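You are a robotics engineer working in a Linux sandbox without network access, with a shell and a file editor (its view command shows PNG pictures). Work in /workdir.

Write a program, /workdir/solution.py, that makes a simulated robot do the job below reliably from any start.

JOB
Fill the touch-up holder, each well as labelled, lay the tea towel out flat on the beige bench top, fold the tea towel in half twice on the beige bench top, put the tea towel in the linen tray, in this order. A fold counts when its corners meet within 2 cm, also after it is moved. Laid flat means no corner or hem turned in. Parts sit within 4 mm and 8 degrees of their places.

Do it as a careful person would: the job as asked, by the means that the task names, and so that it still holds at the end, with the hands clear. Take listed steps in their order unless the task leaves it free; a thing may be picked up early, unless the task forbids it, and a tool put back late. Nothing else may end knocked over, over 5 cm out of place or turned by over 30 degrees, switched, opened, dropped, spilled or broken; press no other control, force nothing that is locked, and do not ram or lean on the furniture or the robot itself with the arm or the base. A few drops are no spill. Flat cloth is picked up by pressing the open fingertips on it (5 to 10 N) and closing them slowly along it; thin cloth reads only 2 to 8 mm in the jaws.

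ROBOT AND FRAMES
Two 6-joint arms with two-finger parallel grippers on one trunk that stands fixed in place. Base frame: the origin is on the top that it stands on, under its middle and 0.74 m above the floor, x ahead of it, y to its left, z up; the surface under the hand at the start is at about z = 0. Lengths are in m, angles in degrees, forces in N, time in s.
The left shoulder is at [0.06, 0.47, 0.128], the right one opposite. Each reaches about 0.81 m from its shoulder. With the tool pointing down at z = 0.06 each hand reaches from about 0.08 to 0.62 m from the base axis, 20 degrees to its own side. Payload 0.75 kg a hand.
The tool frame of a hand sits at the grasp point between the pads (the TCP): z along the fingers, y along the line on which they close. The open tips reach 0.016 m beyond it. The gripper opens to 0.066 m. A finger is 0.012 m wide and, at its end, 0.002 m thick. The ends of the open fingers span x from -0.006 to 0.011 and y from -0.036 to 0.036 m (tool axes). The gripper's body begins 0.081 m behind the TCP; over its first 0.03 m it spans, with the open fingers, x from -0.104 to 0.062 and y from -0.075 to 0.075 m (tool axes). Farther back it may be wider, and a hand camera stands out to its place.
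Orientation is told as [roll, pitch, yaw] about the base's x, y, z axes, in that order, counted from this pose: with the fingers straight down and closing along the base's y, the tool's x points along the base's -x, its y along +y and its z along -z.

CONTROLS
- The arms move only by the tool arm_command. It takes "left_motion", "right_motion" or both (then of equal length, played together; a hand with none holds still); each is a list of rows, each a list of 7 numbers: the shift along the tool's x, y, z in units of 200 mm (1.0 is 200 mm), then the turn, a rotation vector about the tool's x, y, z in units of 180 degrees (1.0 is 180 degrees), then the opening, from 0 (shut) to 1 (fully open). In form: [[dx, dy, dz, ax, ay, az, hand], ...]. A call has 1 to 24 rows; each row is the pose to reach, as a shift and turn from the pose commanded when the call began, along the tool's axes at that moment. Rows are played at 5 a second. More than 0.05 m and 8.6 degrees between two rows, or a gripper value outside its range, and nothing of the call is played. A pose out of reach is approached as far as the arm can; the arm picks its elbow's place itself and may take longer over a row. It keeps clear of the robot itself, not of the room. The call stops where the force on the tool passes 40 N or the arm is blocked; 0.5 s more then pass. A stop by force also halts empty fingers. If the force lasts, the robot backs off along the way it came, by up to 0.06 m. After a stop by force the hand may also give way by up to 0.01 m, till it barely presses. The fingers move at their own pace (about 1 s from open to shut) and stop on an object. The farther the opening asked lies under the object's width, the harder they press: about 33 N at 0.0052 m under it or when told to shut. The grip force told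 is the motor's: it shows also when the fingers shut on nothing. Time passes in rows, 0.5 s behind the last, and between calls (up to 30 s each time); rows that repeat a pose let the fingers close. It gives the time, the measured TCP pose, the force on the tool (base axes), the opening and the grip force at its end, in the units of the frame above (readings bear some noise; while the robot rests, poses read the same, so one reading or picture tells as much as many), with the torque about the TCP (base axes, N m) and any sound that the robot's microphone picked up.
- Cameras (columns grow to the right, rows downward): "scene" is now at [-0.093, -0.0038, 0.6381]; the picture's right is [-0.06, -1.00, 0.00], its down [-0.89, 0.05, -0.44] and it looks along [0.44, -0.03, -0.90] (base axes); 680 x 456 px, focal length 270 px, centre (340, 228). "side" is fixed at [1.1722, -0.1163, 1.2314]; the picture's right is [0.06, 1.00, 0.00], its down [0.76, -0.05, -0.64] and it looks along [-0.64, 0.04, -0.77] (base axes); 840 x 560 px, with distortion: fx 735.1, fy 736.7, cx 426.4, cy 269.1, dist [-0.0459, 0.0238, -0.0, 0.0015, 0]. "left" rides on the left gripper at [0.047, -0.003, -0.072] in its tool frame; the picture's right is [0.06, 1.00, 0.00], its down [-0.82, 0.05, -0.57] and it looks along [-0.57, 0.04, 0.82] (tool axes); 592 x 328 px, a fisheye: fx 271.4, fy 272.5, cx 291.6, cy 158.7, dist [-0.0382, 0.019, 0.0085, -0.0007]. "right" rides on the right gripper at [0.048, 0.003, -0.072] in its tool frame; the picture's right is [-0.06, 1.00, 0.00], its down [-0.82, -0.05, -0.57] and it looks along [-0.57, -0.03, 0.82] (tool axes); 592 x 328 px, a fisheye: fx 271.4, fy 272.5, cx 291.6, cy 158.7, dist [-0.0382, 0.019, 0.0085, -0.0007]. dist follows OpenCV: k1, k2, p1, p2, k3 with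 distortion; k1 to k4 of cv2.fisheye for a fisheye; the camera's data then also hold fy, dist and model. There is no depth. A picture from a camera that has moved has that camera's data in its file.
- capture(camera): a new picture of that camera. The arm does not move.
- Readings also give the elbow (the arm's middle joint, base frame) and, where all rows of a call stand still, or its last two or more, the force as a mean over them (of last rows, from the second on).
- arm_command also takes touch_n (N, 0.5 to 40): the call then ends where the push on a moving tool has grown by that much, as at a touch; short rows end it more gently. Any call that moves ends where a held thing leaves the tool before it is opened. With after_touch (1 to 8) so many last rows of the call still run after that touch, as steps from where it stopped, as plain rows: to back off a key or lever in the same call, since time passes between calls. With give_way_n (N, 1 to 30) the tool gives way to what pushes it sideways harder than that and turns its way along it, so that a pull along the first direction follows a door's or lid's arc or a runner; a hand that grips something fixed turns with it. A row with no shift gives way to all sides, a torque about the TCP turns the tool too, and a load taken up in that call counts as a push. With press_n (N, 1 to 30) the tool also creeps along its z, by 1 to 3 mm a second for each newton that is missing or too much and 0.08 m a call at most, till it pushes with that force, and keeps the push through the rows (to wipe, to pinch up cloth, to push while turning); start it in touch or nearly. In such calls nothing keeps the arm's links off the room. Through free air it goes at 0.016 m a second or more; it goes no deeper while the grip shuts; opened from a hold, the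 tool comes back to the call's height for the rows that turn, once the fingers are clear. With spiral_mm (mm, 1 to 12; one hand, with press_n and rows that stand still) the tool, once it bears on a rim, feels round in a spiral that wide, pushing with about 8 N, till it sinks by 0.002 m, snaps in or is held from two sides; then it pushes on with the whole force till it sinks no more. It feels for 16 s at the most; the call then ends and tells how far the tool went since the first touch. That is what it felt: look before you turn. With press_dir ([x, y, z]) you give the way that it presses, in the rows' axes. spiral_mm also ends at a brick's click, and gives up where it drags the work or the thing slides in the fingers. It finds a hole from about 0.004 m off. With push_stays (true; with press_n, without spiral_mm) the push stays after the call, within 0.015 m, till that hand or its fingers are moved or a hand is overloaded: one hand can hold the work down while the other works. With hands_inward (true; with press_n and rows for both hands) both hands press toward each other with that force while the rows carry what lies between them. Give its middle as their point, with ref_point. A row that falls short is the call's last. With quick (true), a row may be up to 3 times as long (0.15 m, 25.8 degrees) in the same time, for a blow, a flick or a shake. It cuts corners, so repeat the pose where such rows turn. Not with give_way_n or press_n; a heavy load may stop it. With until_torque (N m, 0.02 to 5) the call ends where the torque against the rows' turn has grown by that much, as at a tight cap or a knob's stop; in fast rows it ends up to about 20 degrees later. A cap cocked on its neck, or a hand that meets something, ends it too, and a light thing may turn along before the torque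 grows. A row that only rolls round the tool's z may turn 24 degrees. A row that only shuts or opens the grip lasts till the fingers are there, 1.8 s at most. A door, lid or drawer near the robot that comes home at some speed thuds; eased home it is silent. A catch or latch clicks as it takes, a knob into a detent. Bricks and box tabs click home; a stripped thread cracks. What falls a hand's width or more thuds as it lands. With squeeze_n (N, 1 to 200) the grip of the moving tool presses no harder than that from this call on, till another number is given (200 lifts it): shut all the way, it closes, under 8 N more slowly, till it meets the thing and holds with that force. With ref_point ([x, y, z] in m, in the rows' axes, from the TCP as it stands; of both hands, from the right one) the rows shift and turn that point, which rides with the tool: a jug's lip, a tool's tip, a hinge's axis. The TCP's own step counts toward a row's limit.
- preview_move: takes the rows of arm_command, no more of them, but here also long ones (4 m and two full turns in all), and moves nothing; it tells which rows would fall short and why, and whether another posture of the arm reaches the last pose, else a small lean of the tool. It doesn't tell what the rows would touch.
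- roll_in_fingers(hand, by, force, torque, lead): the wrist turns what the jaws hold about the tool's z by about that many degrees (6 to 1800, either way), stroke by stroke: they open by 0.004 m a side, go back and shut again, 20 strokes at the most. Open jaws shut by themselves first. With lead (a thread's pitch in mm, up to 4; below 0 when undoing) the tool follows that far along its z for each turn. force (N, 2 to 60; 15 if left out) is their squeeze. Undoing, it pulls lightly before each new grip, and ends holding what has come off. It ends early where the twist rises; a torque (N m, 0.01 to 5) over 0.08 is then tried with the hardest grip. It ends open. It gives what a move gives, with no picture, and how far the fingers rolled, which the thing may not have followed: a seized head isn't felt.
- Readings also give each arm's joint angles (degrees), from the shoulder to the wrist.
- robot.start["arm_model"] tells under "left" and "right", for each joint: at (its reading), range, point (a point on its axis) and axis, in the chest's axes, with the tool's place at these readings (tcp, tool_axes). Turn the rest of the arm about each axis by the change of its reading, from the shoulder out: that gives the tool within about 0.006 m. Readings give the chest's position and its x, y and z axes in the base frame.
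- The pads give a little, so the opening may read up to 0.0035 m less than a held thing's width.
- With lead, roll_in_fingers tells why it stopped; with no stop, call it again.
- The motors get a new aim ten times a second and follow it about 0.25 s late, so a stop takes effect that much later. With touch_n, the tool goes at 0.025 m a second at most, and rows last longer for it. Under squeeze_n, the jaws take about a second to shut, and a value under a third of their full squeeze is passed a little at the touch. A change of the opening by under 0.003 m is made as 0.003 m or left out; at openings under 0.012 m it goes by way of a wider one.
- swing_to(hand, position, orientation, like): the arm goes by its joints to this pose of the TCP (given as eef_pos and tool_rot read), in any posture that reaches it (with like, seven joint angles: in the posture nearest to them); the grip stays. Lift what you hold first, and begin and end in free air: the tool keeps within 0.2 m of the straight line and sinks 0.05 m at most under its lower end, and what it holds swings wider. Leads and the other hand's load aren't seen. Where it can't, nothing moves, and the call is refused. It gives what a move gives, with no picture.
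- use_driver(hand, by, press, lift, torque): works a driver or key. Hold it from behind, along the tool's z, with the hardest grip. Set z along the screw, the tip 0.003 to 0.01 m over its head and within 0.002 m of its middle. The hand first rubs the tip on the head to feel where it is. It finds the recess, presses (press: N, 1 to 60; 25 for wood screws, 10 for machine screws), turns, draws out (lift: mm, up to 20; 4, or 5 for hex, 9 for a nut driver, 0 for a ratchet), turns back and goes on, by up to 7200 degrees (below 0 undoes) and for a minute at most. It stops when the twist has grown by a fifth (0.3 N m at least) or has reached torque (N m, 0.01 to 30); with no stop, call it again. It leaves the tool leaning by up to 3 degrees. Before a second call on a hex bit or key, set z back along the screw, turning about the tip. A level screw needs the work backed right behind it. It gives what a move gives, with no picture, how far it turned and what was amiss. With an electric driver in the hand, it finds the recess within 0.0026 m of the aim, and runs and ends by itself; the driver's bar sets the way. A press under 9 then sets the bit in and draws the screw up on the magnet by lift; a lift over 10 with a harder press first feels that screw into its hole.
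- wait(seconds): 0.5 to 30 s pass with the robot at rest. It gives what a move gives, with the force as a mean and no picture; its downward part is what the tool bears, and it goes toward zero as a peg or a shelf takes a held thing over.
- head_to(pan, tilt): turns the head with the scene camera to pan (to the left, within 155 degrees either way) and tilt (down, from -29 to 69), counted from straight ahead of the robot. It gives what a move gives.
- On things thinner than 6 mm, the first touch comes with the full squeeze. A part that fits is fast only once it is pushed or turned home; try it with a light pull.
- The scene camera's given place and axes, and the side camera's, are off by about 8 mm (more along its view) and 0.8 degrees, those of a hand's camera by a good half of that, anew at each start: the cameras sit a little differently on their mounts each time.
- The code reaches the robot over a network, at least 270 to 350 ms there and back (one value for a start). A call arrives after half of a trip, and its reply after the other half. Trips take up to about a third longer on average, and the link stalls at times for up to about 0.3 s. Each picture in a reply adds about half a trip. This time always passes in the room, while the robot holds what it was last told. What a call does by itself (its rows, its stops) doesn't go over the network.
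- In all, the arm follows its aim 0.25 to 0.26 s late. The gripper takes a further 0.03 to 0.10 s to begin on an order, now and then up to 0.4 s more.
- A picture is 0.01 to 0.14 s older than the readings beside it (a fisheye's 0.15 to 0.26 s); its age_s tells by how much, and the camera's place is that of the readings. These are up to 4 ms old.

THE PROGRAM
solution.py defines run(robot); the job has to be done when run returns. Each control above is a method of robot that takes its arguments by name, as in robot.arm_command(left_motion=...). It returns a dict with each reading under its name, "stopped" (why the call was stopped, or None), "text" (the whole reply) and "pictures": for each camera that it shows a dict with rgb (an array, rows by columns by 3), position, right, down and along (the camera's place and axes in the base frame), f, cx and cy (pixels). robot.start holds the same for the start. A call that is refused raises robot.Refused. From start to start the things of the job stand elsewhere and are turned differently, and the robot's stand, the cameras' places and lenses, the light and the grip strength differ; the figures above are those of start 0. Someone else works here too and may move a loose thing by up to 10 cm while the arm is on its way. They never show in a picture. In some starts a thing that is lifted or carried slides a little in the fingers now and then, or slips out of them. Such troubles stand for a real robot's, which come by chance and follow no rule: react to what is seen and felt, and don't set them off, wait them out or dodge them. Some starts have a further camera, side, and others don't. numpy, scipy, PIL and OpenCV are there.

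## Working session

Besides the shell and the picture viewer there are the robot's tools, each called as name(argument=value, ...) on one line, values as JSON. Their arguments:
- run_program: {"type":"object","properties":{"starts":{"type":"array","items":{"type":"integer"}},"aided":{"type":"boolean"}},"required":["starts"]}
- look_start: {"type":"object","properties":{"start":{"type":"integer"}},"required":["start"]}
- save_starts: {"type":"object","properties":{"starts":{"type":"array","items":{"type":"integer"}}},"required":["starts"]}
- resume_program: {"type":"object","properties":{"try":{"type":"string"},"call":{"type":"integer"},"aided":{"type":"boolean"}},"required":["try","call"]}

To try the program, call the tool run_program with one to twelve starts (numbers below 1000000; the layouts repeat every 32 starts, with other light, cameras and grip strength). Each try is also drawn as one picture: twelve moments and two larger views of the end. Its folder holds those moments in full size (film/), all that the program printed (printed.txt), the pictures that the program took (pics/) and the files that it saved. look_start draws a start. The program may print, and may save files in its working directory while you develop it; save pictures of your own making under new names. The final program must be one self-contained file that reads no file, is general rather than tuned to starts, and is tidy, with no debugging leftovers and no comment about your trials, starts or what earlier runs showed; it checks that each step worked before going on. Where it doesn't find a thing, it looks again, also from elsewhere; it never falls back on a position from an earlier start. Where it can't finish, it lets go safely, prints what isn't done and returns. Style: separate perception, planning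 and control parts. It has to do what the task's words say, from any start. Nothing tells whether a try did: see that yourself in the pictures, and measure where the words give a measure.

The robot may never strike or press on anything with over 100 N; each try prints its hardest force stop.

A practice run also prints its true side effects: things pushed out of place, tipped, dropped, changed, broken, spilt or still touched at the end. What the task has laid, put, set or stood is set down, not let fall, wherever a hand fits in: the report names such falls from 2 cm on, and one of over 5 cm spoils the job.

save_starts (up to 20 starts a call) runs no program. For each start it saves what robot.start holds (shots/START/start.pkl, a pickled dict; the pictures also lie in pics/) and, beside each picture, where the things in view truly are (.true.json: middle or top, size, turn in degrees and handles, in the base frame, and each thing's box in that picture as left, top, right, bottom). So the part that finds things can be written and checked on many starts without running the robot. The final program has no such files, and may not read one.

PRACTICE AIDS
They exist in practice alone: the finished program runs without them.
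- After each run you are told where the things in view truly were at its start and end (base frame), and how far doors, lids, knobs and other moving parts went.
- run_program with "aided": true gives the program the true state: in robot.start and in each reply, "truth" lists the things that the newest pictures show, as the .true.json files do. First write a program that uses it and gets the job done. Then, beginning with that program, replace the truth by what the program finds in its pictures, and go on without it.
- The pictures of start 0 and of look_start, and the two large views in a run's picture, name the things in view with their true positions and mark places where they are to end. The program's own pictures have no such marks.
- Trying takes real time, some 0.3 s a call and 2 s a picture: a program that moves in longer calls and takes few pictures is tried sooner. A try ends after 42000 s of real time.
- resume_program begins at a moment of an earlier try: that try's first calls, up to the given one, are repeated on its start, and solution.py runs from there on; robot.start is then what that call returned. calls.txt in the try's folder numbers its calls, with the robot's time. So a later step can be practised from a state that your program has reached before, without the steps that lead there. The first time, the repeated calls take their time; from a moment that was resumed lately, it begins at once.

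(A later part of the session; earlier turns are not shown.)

```bash
cd /workdir && cat exp/tw3.py exp/tw4.py exp/tw5.py
```

```text
exec(open('/workdir/exp/tw2.py').read())
def grab(rig,a,centre,u,gap,press=6,high=0.125,step=0.005,squeeze=None,lift=0.04,z=0.0,tries=3,deeper=None):
    """pinch with retries; returns where the tips were when shut"""
    for k in range(tries):
        ridge=heading(u)+np.pi/2; g=bench_pose(a,centre,ridge,z,slack=0); a.flip=0.0 if abs(wrap(yaw_of(g.R)-ridge))<np.pi/2 else np.pi
        s=raised(a.aim,max(a.aim.p[2],high))
        if k==0: rig.travel({a:[s]+arc(a.kinematics,s,raised(g,high))+[raised(g,g.p[2]+0.035)]},gap=gap)
        else: rig.move(a,raised(g,g.p[2]+0.035),gap=gap,rest=4)
        rig.regain_command(a)
        rig.home_in(a,raised(g,g.p[2]+0.014),speed=0.05)
        rig.home_in(a,raised(g,g.p[2]-0.012),touch_n=5); z0=tip(a)[2]
        for _ in range(5):
            n=max(1,int(a.gap/step)); kw={} if squeeze is None else dict(squeeze_n=squeeze)
            if not rig.grip([a],0.0,rows=n,press_n=press,press_dir=(-UP@a.command.R).tolist(),**kw): break
        p=tip(a); f=DEV['reply'][a.side+'_grip_force']; g1=a.gap
        rig.shift(a,lift*UP,speed=0.1,rest=2); rig.regain_command(a)
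        log('   grab',a.side,'try',k,'gap',gap,'->',g1,a.gap,'force',f,DEV['reply'][a.side+'_grip_force'],'z0 %.1f'%(z0*1000),'at',((p-at(centre,0))*1000).round())
        if a.gap>0.001: return p
        gap=min(FULL_GAP,gap+0.008); press+=1.5
        if deeper is not None: centre=centre+deeper
    snap(rig,'missed'); raise Trouble('missed')
def let_go(rig,arms,gap=0.05,up=0.08):
    rig.grip(arms,gap,rows=4); rig.travel({a:[raised(a.aim,a.aim.p[2]+up)] for a in arms},speed=0.12)
def flat_error():
    return length(corners()-at(rect(),0)).max()
def cycle(rig,pair,y=-0.02,gap=0.05,out=0.010,drop=0.03,squeeze=None):
    L,R=rig.arms; rig.capture('side'); far=corners()[pair[0],0]>0.3; P={}; D={}
    for a,i in zip(rig.arms,pair):
        rig.capture('side'); c=rect(); t=corners()[i,:2]; v=rig.overview(); d=inward(v,corners()[i]) if flat_error()>0.04 else bis(c,i)
        D[a]=d; P[a]=grab(rig,a,t+(out+gap/2)*d,d,gap,deeper=0.004*d,squeeze=squeeze,lift=0.03)
        if a is L and far: rig.move(L,*keep(L,[tip(L)+[0.0,0.02,0.0]]),speed=0.08)
    x0,s=(0.135,1) if far else (0.435,-1); both=((L,1),(R,-1)); inset=(out+gap)*0.707; hang=0.295-inset; half=0.2175-inset-0.005
    Q=lambda q,xz:[[x0+s*x,y+q*half,z] for x,z in xz]
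    rig.travel({a:keep(a,Q(q,[(0.21,0.08),(0.15,0.17),(0.06,0.28),(0,0.33)])) for a,q in both},speed=0.15,rest=2)
    half=pull_taut(rig)-0.003; snap(rig,'hang')
    rig.travel({a:keep(a,Q(q,[(0,hang+0.02),(0.09,hang-0.06),(0.19,hang-0.16),(hang-0.01,0.045),(hang+0.015,drop+0.005)])) for a,q in both},speed=0.1,rest=1)
    settle(rig,{a:at(tip(a),drop) for a in rig.arms}); snap(rig,'down')
    let_go(rig,[L,R],up=0.12); report(rig,'LAID'); snap(rig,'laid')
def pairs(name):
    c=corners(); log(name,'pairs',[(i,j,(c[i]-c[j]).round(3).tolist(),round(float(length(c[i]-c[j])),3)) for i,j in ((0,1),(3,2),(0,3),(1,2))])
def mfold1(rig,s=-1,squeeze=None,gap=0.06):
    L,R=rig.arms; rig.capture('side'); c=rect()
    spots={a:((c[i]+c[j])/2+0.025*unit(c[k]-c[i]),unit(c[j]-c[i])) for a,i,j,k in ((L,3,2,0),(R,0,1,3))}
    P={a:grab(rig,a,*spots[a],gap,squeeze=squeeze,lift=0.025) for a in rig.arms}
    rig.travel({a:keep(a,[P[a]+0.09*UP,P[a]+0.17*UP]) for a in P},speed=0.1,rest=4); snap(rig,'hang1'); pairs('hang1')
    rig.travel({a:keep(a,[P[a]+[s*x,0,z] for x,z in ((-0.06,0.15),(-0.04,0.115),(0.02,0.065),(0.06,0.025),(0.075,0.015))]) for a in P},speed=0.08,rest=1); snap(rig,'down1')
    let_go(rig,[L,R],0.035,0.14); park(rig,L,R); snap(rig,'fold1'); pairs('fold1')
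def mfold2(rig,a,side,s=-1,squeeze=None):
    c=corners()[:,:2]; along=unit(c[3]+c[2]-c[0]-c[1]); centre=c.mean(0)+side*0.070*left_of(along)
    p=grab(rig,a,centre,along,FULL_GAP,press=8,squeeze=squeeze); u=s*at(along,0)
    rig.move(a,*keep(a,[p+0.1*UP,p+0.24*UP]),speed=0.1,rest=4); snap(rig,'hang2'); pairs('hang2')
    rig.move(a,*keep(a,[p+x*u+z*UP for x,z in ((-0.10,0.22),(-0.08,0.18),(0.01,0.10),(0.09,0.03),(0.11,0.018))]),speed=0.08,rest=1); snap(rig,'down2')
    let_go(rig,[a],0.035,0.14); park(rig,a); snap(rig,'fold2'); pairs('fold2')
def hover(rig,a,centre,u,gap,high=0.125,z=0.0,above=0.03):
    g=bench_pose(a,centre,heading(u)+np.pi/2,z,slack=0); s=raised(a.aim,max(a.aim.p[2],high))
    if length(a.aim.p[:2]-g.p[:2])>0.08 or length(turn_between(a.aim.R,g.R))>0.5:
        rig.travel({a:[s]+arc(a.kinematics,s,raised(g,high))+[raised(g,g.p[2]+above)]},gap=gap)
    else: rig.move(a,raised(a.aim,max(a.aim.p[2],g.p[2]+above)),raised(g,g.p[2]+above),gap=gap,rest=4)
    rig.regain_command(a); return g
def down(a): return (-UP@a.command.R).tolist()
def touch(rig,a,g):
    rig.home_in(a,raised(g,g.p[2]+0.018),speed=0.05)
    rig.home_in(a,raised(g,g.p[2]-0.012),touch_n=5)
def rise(rig,a,dz=0.04,**kw): rig.shift(a,dz*UP,speed=0.1,**kw); rig.regain_command(a)
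def near_look(rig,a,p,name,yaw=None,lean=0.0,dist=0.13):
    az=a.kinematics.azimuth(p)
    for l in np.radians(np.arange(np.degrees(lean),70,5)):
        g=looking_at(at(p,0),pointing_down(az if yaw is None else yaw,l),dist)
        while g.p[2]<0.055: g=Pose(g.p-0.005*g.R[:,2],g.R)
        if a.kinematics.margin(g)>0.05: break
    s=raised(a.aim,max(a.aim.p[2],0.06)); rig.move(a,s,*arc(a.kinematics,s,g),gap=FULL_GAP,rest=2)
    v=rig.look(a); show(name,v.rgb[0:250,130:460]); dump(name,view_state(v)); return v
def tell(rig,name,ref=None):
    rig.capture('side'); t=DEV['truth']['tea towel']; c=corners()
    log(name,'corners',(c*1000).round().astype(int).tolist() if ref is None else ((c-ref)*1000).round().astype(int).tolist(),'sides',(length(c-np.roll(c,-1,0))*1000).round(),'open',t['lies_open'],'top',t['top_z']); return c
exec(open('/workdir/exp/tw3.py').read())
from scipy.spatial import cKDTree
class Room(Obstacles):
    def __init__(self,arms,holder,tray):
        super().__init__(arms,holder,{k:seat_in(holder,k) for k in KINDS}); self.tray=tray
    def clearance(self,points):
        local=(points-self.tray.p)@self.tray.R; out=(np.abs(local[:,:2])-[0.1485,0.1185]).max(axis=1)
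        return min(super().clearance(points),np.hypot(np.maximum(abs(out)-0.002,0),np.maximum(local[:,2]-0.03,0)).min())
HAND_TREE=cKDTree(hand_skin(0.04)); HAND_FEW=hand_skin(0.04)[::3]
def link_pts(K,pose):
    e,w,_=K.links(K.inverse(pose)); return np.vstack([np.linspace(K.shoulder,e,6),np.linspace(e,w,7)])
def apart(Ka,a,Kb,b):
    la,lb=link_pts(Ka,a),link_pts(Kb,b)
    return min(HAND_TREE.query((placed(a,HAND_FEW)-b.p)@b.R,distance_upper_bound=0.06)[0].min(),HAND_TREE.query((la-b.p)@b.R)[0].min()-0.05,
               HAND_TREE.query((lb-a.p)@a.R)[0].min()-0.05,length(la[:,None]-lb).min()-0.10)
def room_for(K,pose,gap):
    return min(ROOM.clearance(placed(pose,hand_skin(round(gap,3)))),length(link_pts(K,pose)[:,:2]).min()-0.085)
def setup(robot,cal='/workdir/runs/016_start0/cal.pkl'):
    global ROOM
    rig,holder,bench=begin(robot,cal); rig.capture('side'); T=DEV['truth']; t=T['linen tray']; h=T['touch-up holder']
    ROOM=Room([a.kinematics for a in rig.arms],flat_pose(h['centre'][:2],np.radians(h['yaw']-90)),flat_pose(t['centre'][:2],np.radians(t['yaw']-90)))
    return rig
def plan_pinch(rig,a,centre,u,gap,slack=0,then=None,z=0.0,avoid=True):
    """then: (yaw change, place) that the hand has to get to afterwards"""
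    K=a.kinematics; b=rig.other(a); opts=[]
    for dev in np.radians(np.arange(-slack,slack+1,15)):
        for flip in (0,np.pi):
            yaw=heading(u)+np.pi/2+dev+flip; r=wrap(yaw-K.azimuth(centre))
            r2=r if then is None else r+then[0]-wrap(K.azimuth(then[1])-K.azimuth(centre))
            if max(abs(r),abs(r2))>2.75: continue
            for lean in np.radians(np.arange(-40,41,5)):
                opts.append((2*abs(dev)+abs(lean)+0.1*max(abs(r),abs(r2)),tool_at(at(centre,z),pointing_down(yaw,lean)),dev,lean,r))
    for cost,g,dev,lean,r in sorted(opts,key=lambda o:o[0]):
        if min(K.margin(g),K.margin(raised(g,g.p[2]+0.05)))>0.10 and room_for(K,g,gap)>0.008 and (not avoid or apart(K,g,b.kinematics,b.aim)>0.015):
            log('   plan',a.side,centre,'dev/lean/roll',np.degrees([dev,lean,r]).round(),'room %.3f apart %.3f'%(room_for(K,g,gap),apart(K,g,b.kinematics,b.aim))); return g
    raise Trouble('no pinch for %s at %s'%(a.side,centre))
def hold_pose(K,p,yaw,least=0.0):
    for lean in np.arange(least,2.0,0.03):
        g=tool_at(p,pointing_down(yaw,lean,K.azimuth(p)))
        if K.margin(g)>0.15: return g
    raise Trouble('out of reach %s'%p)
def approach(rig,a,g,gap,high):
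    K=a.kinematics; over=raised(g,g.p[2]+0.035)
    if length(a.aim.p[:2]-g.p[:2])>0.06 or length(turn_between(a.aim.R,g.R))>0.5:
        s=raised(a.aim,max(a.aim.p[2],high)); route=[s]+arc(K,s,hold_pose(K,at(placed(g,FINGERTIP),high-0.016),yaw_of(g.R)))+[over]
    else: route=[raised(a.aim,max(a.aim.p[2],over.p[2])),over]
    b=rig.other(a); log('   route room %.3f apart %.3f'%(min(room_for(K,p,gap) for p in route),min(apart(K,p,b.kinematics,b.aim) for p in route)))
    rig.move(a,*route,gap=gap,rest=2); rig.regain_command(a)
def take(rig,a,centre,u,gap,press=6,high=0.15,squeeze=12,lift=0.03,deeper=0.0,step=0.005,**kw):
    for k in range(3):
        g=plan_pinch(rig,a,centre,u,gap,**kw); approach(rig,a,g,gap,high); touch(rig,a,g); z0=tip(a)[2]
        for _ in range(5):
            if not rig.grip([a],0.0,rows=max(1,int(a.gap/step)),press_n=press,press_dir=down(a),squeeze_n=squeeze): break
        p=tip(a); g1=a.gap; rise(rig,a,lift,rest=2)
        log('   take',a.side,'try',k,'gap',gap,'->',g1,a.gap,'z0 %.1f'%(z0*1000),'at',((p-at(centre,0))*1000).round())
        if a.gap>0.001: return p
        gap=min(FULL_GAP,gap+0.008); press+=1.5; centre=centre+deeper
    snap(rig,'missed'); raise Trouble('missed')
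def pair_route(rig,ways,fine=0.04):
    """ways: (left tip, right tip, yaw change from now)"""
    L,R=rig.arms; y0=[yaw_of(a.aim.R) for a in rig.arms]; last=[placed(a.aim,FINGERTIP) for a in rig.arms]+[0.0]; out={L:[],R:[]}; worst=[1,1]
    for w in ways:
        w=[np.array(w[0],float),np.array(w[1],float),w[2] if len(w)>2 else last[2]]; n=int(max(length(w[0]-last[0]),length(w[1]-last[1]))/fine)+1
        for t in np.arange(1,n+1)/n:
            pl,pr,dy=(p+t*(q-p) for p,q in zip(last,w))
            for least in np.arange(0,0.8,0.05):
                gl,gr=hold_pose(L.kinematics,pl,y0[0]+dy,least),hold_pose(R.kinematics,pr,y0[1]+dy,least); d=apart(L.kinematics,gl,R.kinematics,gr)
                if d>0.02: break
            out[L].append(gl); out[R].append(gr); worst=np.minimum(worst,[d,min(room_for(L.kinematics,gl,0.0),room_for(R.kinematics,gr,0.0))])
        last=w
    log('   pair route apart, room',worst); return out
def both(rig,ways,speed=0.12,**kw): return rig.travel(pair_route(rig,ways),speed=speed,**kw)
def cshow(rig,name):
    ims=[rig.look(a) for a in rig.arms]; show(name,np.hstack([v.rgb[0:280,100:490] for v in ims])); dump(name,[view_state(v) for v in ims])
def zfold(rig,held,free,L0,inset,half,x0,y,turned,name,low=0.03):
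    """held/free: corner numbers or functions giving the points; inset: fingertips from the held hem; lays along +x and comes back"""
    L,R=rig.arms; Lh=L0-inset; H=L0/2
    W=lambda s,z,h=None,dy=None: ([x0+s,y+(h or half),z],[x0+s,y-(h or half),z])+(() if dy is None else (dy,))
    mid=(tip(L)+tip(R))/2; e=(tip(L)-tip(R))*[1,1,0]/2; ways=[]
    for t in (0.25,0.5,0.75,1.0):
        m=at(mid[:2]+(np.array([x0,y])-mid[:2])*t,0.03+(Lh+0.03)*min(1,t*1.25)); q=about_z(turned*max(0,(t-0.4)/0.6))@e
        ways.append((m+q,m-q,turned*max(0,(t-0.4)/0.6)))
    both(rig,ways,speed=0.15,rest=3); snap(rig,name+'hang')
    both(rig,[W(0,Lh+0.02),W(0.06,Lh-0.04),W(H+0.04,Lh-H-0.005)],speed=0.1,rest=2); snap(rig,name+'half')
    c=corners(); tl,tr=free(c); u=unit(tl-tr); f=-left_of(u); m=(tl+tr)/2; log('   bottom hem',tl,tr,'heading %.1f'%np.degrees(heading(f)))
    V=lambda s,z: (at(m+s*f+half*u,z),at(m+s*f-half*u,z))
    r=H-inset; ways=[V(H-r*np.cos(t)*0.97,0.01+r*np.sin(t)*0.93) for t in np.radians([80,65,50,35])]
    both(rig,ways,speed=0.08,rest=1); snap(rig,name+'over'); cshow(rig,name+'overh')
    c=corners(); tl,tr=free(c); u=unit(tl-tr); f=-left_of(u); m=(tl+tr)/2; log('   bottom hem',tl,tr)
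    goal=V(inset,low); err=[tip(a)-placed(a.aim,FINGERTIP) for a in rig.arms]
    both(rig,[(goal[0]-err[0]*[1,1,0],goal[1]-err[1]*[1,1,0])],speed=0.06,rest=1); settle(rig,dict(zip(rig.arms,goal)))
    snap(rig,name+'down'); cshow(rig,name+'downh'); log('   tips off',[((tip(a)-g)*1000).round() for a,g in zip(rig.arms,goal)])
    let_go(rig,[L,R],0.04,0.10); cshow(rig,name+'freeh'); park(rig,L,R); snap(rig,name); pairs(name)
def arc_poses(a,p0,p1,R0,T,tilt,yaw=0.0,height=0.85,z1=0.015,least=0.0):
    """tip from p0 to p1 over an arc; the fingers end pointing back toward the fold by tilt"""
    f=unit((p1-p0)[:2]); span=length((p1-p0)[:2]); out=[]; y0=yaw_of(R0); K=a.kinematics
    for t in T:
        p=at(p0[:2]+f*span*(1-np.cos(np.pi*t))/2,z1+0.015*(1-t)+height*span/2*np.sin(np.pi*t))
        R=pointing_down(y0+yaw*t,tilt*max(0,2*t-0.8)/1.2,heading(-f)); az=K.azimuth(p); ax=np.array([np.sin(az),-np.cos(az),0])
        for lean in np.arange(least,1.5,0.02):
            g=tool_at(p,turn(ax*lean)@R)
            if K.margin(g)>0.12: break
        else: raise Trouble('reach %s %s'%(a.side,p))
        out.append(g)
    log('   arc',a.side,'room %.3f'%min(room_for(K,g,0.0) for g in out)); return out
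def sweep(rig,a,crease,outward,r=0.02,z=0.005,start=150):
    g=plan_pinch(rig,a,crease,outward,0.0,slack=0,z=z,avoid=False); o=at(outward,0)
    P=lambda ang,rr=r: Pose(g.p+rr*(np.cos(ang)*o+np.sin(ang)*UP),g.R)
    s=P(np.radians(start),r*1.5); rig.move(a,raised(a.aim,max(a.aim.p[2],0.075)),raised(s,0.075),gap=0.0,rest=3); rig.regain_command(a)
    rig.home_in(a,s,speed=0.06); e=a.aim.p-a.pose.p
    rig.move(a,*[Pose(P(t).p+e,g.R) for t in np.radians([start,120,90,60,30])],speed=0.04)
    rig.home_in(a,Pose(P(0).p-0.012*UP+0.004*o,g.R),touch_n=5); rig.grip([a],0.0,rows=3,press_n=5,press_dir=down(a)); rise(rig,a,0.07)
def press_drag(rig,moves,press=2,n=5,gap=None):
    """moves: arm -> shift; the arms are in touch"""
    tr={a:[Pose(a.command.p+at(v,0)*k/n,a.command.R) for k in range(1,n+1)] for a,v in moves.items()}
    a=next(iter(moves)); return rig.play(tr,{a:[a.told_gap if gap is None else gap]*n for a in moves},press_n=press,**({} if len(moves)>1 else dict(press_dir=down(a))))
def land(rig,a,spot,u,gap=0.0,high=0.075,z=0.0,**kw):
    g=plan_pinch(rig,a,spot,u,gap,z=z,**kw); approach(rig,a,g,gap,high); touch(rig,a,g); return g
def pull(rig,step=0.003,extra=0.003,most=0.5):
    L,R=rig.arms; lags=[]; ds=[]
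    while length(tip(L)-tip(R))<most:
        u=unit((tip(L)-tip(R))*[1,1,0])
        rig.travel({a:[Pose(a.aim.p+s*step*u,a.aim.R)] for a,s in ((L,1),(R,-1))},speed=0.03,rest=1)
        ds.append(length(tip(L)-tip(R))); lags.append((L.command.p-L.read.p)@u-(R.command.p-R.read.p)@u)
        if min(L.gap,R.gap)<0.0006: log(np.round(ds,3),np.round(lags,4)*1000); snap(rig,'lost'); raise Trouble('lost')
        if len(lags)>2 and lags[-1]-min(lags[1:])>extra: break
    log('   pull',np.round(ds,3),np.round(lags,4)*1000); return ds[-1]
def middle_lift(rig,spots,u,half,shift,name,gap=0.053,squeeze=12,press=6,tilt=0.0,order=None,taut=0.002):
    """spots: arm -> pinch place on the fold line; u: the way the fold edge is led in the end; shift: where the fold edge ends, along u"""
    L,R=rig.arms; P={}; rig.capture('side'); c0=corners()
    for a in order or rig.arms:
        P[a]=take(rig,a,spots[a](),u,gap,lift=0.02,squeeze=squeeze,press=press); tell(rig,'  after pinch',c0)
    cshow(rig,name+'pinched'); U=at(u,0); m=(P[L]+P[R])/2; e=unit(P[L]-P[R])*(length(P[L]-P[R])+taut)/2
    W=lambda s,z:(at(m+e+s*U,z),at(m-e+s*U,z))
    both(rig,[W(0,0.06),W(0,half*0.6),W(shift-half*0.8,half+0.025)],speed=0.1,rest=3); tell(rig,'  lifted'); d=pull(rig); snap(rig,name+'hang'); pairs(name+'hang')
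    e=unit(e)*(d+taut)/2; s0=shift-half-0.005
    both(rig,[W(s0,half+0.005),W(s0+0.05,half-0.035),W(shift-0.035,0.035),W(shift,0.016)],speed=0.08,rest=1); snap(rig,name+'down'); cshow(rig,name+'down')
    rig.grip([L,R],0.03,rows=4); rig.travel({a:[raised(a.aim,0.10)] for a in rig.arms},speed=0.08); cshow(rig,name+'free'); park(rig,L,R); snap(rig,name); pairs(name)
exec(open('/workdir/exp/tw4.py').read())
def take2(rig,goals,gap,press=7,squeeze=200,step=0.005,lift=0.02,high=0.15):
    """goals: arm -> pose with tips on the bench; both close together"""
    for a,g in goals.items(): approach(rig,a,g,gap,high)
    for a,g in goals.items(): touch(rig,a,g)
    z0=[tip(a)[2] for a in goals]
    for a,g in goals.items():
        for _ in range(5):
            if not rig.grip([a],0.0,rows=max(1,int(a.gap/step)),press_n=press,press_dir=down(a),squeeze_n=squeeze): break
    log('   take2',[(a.side,a.gap,((tip(a)-placed(g,FINGERTIP))*1000).round()) for a,g in goals.items()],np.round(z0,4))
def in_hand(a,i):
    return ((corners()[i]-tip(a))*1000).round()
def take1(rig,a,g,gap,press=7,squeeze=200,step=0.005,lift=0.015,high=0.15,deeper=0.0):
    for k in range(3):
        approach(rig,a,g,gap,high); touch(rig,a,g); z0=tip(a)[2]
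        for _ in range(5):
            if not rig.grip([a],0.0,rows=max(1,int(a.gap/step)),press_n=press,press_dir=down(a),squeeze_n=squeeze): break
        p=tip(a); g1=a.gap; rise(rig,a,lift,rest=2)
        log('   take',a.side,'try',k,'gap',gap,'->',g1,a.gap,'z0 %.1f'%(z0*1000),'at',((p-placed(g,FINGERTIP))*1000).round(),'margin %.2f'%a.kinematics.margin(g))
        if a.gap>0.001: return p
        press+=1.5; g=Pose(g.p+deeper,g.R)
    snap(rig,'missed'); raise Trouble('missed')
def flip_route(a,p0,p1,yaw,l0,l1,T,height=0.85):
    out=[]; span=length((p1-p0)[:2])
    for t in T:
        s=(1-np.cos(np.pi*t))/2; p=p0+(p1-p0)*s+UP*height*span/2*np.sin(np.pi*t)
        out.append(tool_at(p,pointing_down(yaw,l0+(l1-l0)*min(1,t*1.1))))
    log('   flip',a.side,'margins',np.round([a.kinematics.margin(g) for g in out],2),'room %.3f'%min(room_for(a.kinematics,g,0.0) for g in out),'low %.3f'%placed(out[-1],np.vstack(hand_parts()))[:,2].min()); return out
def close_together(rig,arms,press=7,squeeze=200,step=0.004):
    for _ in range(5):
        n=max(1,int(max(a.gap for a in arms)/step))
        if not rig.grip(arms,0.0,rows=n,press_n=press,squeeze_n=squeeze): break
def mlift(rig,spots,u,half,shift,name,gap=0.042,press=7,squeeze=200,drag=0.03,lean=None):
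    L,R=rig.arms; rig.capture('side'); c0=corners(); G={}
    for a in rig.arms:
        G[a]=plan_pinch(rig,a,spots[a],u,gap); approach(rig,a,G[a],gap,0.15)
    for a in rig.arms: touch(rig,a,G[a]); level(rig,[a],press)
    log('   touched',[((tip(a)-at(spots[a],0))*1000).round(1) for a in rig.arms]); cshow(rig,name+'touch')
    close_together(rig,rig.arms,press,squeeze); log('   closed',[(a.gap,((tip(a)-at(spots[a],0))*1000).round(1)) for a in rig.arms]); tell(rig,'  after pinch',c0)
    P={a:tip(a) for a in rig.arms}
    rig.travel({a:[Pose(a.aim.p+0.03*UP,a.aim.R)] for a in rig.arms},speed=0.1,rest=2)
    for a in rig.arms: rig.regain_command(a)
    log('   gaps',L.gap,R.gap); cshow(rig,name+'pinched'); tell(rig,'  raised',c0)
    if min(L.gap,R.gap)<0.001: snap(rig,'missed'); return
    U=at(u,0); m=(P[L]+P[R])/2; e=unit(P[L]-P[R])*(length(P[L]-P[R])+0.002)/2
    W=lambda s,z:(at(m+e+s*U,z),at(m-e+s*U,z))
    both(rig,[W(0,0.06),W(0,half*0.6),W(0,half+0.025)],speed=0.1,rest=3); tell(rig,'  lifted'); d=pull(rig); snap(rig,name+'hang'); pairs(name+'hang')
    e=unit(e)*(d-0.002)/2; s0=shift-half-drag
    both(rig,[W(s0,half+0.02),W(s0+0.05,half-0.03),W(shift-drag-0.02,0.04),W(shift,0.02)],speed=0.08,rest=1); snap(rig,name+'down'); pairs(name+'down'); cshow(rig,name+'down')
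    rig.grip([L,R],0.05,rows=5); rig.travel({a:[raised(a.aim,0.10)] for a in rig.arms},speed=0.08); cshow(rig,name+'free'); park(rig,L,R); snap(rig,name); pairs(name)
def tilt_of(R): return np.arcsin(R[2,1])
def torque(a): return np.array(DEV['reply'][a.side+'_ft_torque'])
def level(rig,arms,press=6,most=6):
    """presses and turns each hand till both fingertips bear"""
    turns={a:0.0 for a in arms}; hist={a:[] for a in arms}
    for k in range(most):
        tr={}
        for a in arms:
            c=a.command; axis=unit(np.cross(c.R[:,1],UP)); goal=pivoted(c,placed(c,FINGERTIP),np.r_[0,0,0,axis*turns[a]]); tr[a]=[goal]*3
        kw=dict(press_dir=down(arms[0])) if len(arms)==1 else {}
        rig.play(tr,{a:[a.told_gap]*3 for a in arms},press_n=press,**kw,**(dict(push_stays=True) if len(arms)==1 else {}))
        done=True
        for a in arms:
            axis=unit(np.cross(a.pose.R[:,1],UP)); tilt=tilt_of(a.pose.R); cop=-(torque(a)@axis)/max(a.force[2],3)/(a.gap/2)
            hist[a].append('%.2f/%.2f/%.0f'%(np.degrees(tilt),cop,a.force[2]))
            turns[a]=0.0 if abs(cop)<0.45 and abs(tilt)<0.012 else -tilt-np.radians(0.5)*np.clip(cop,-1,1) if tilt*cop>0 else -np.radians(0.5)*np.clip(cop,-1,1)
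            done&=turns[a]==0.0
        if done: break
    for a in arms: log('   level',a.side,*hist[a],'at',tip(a))
```

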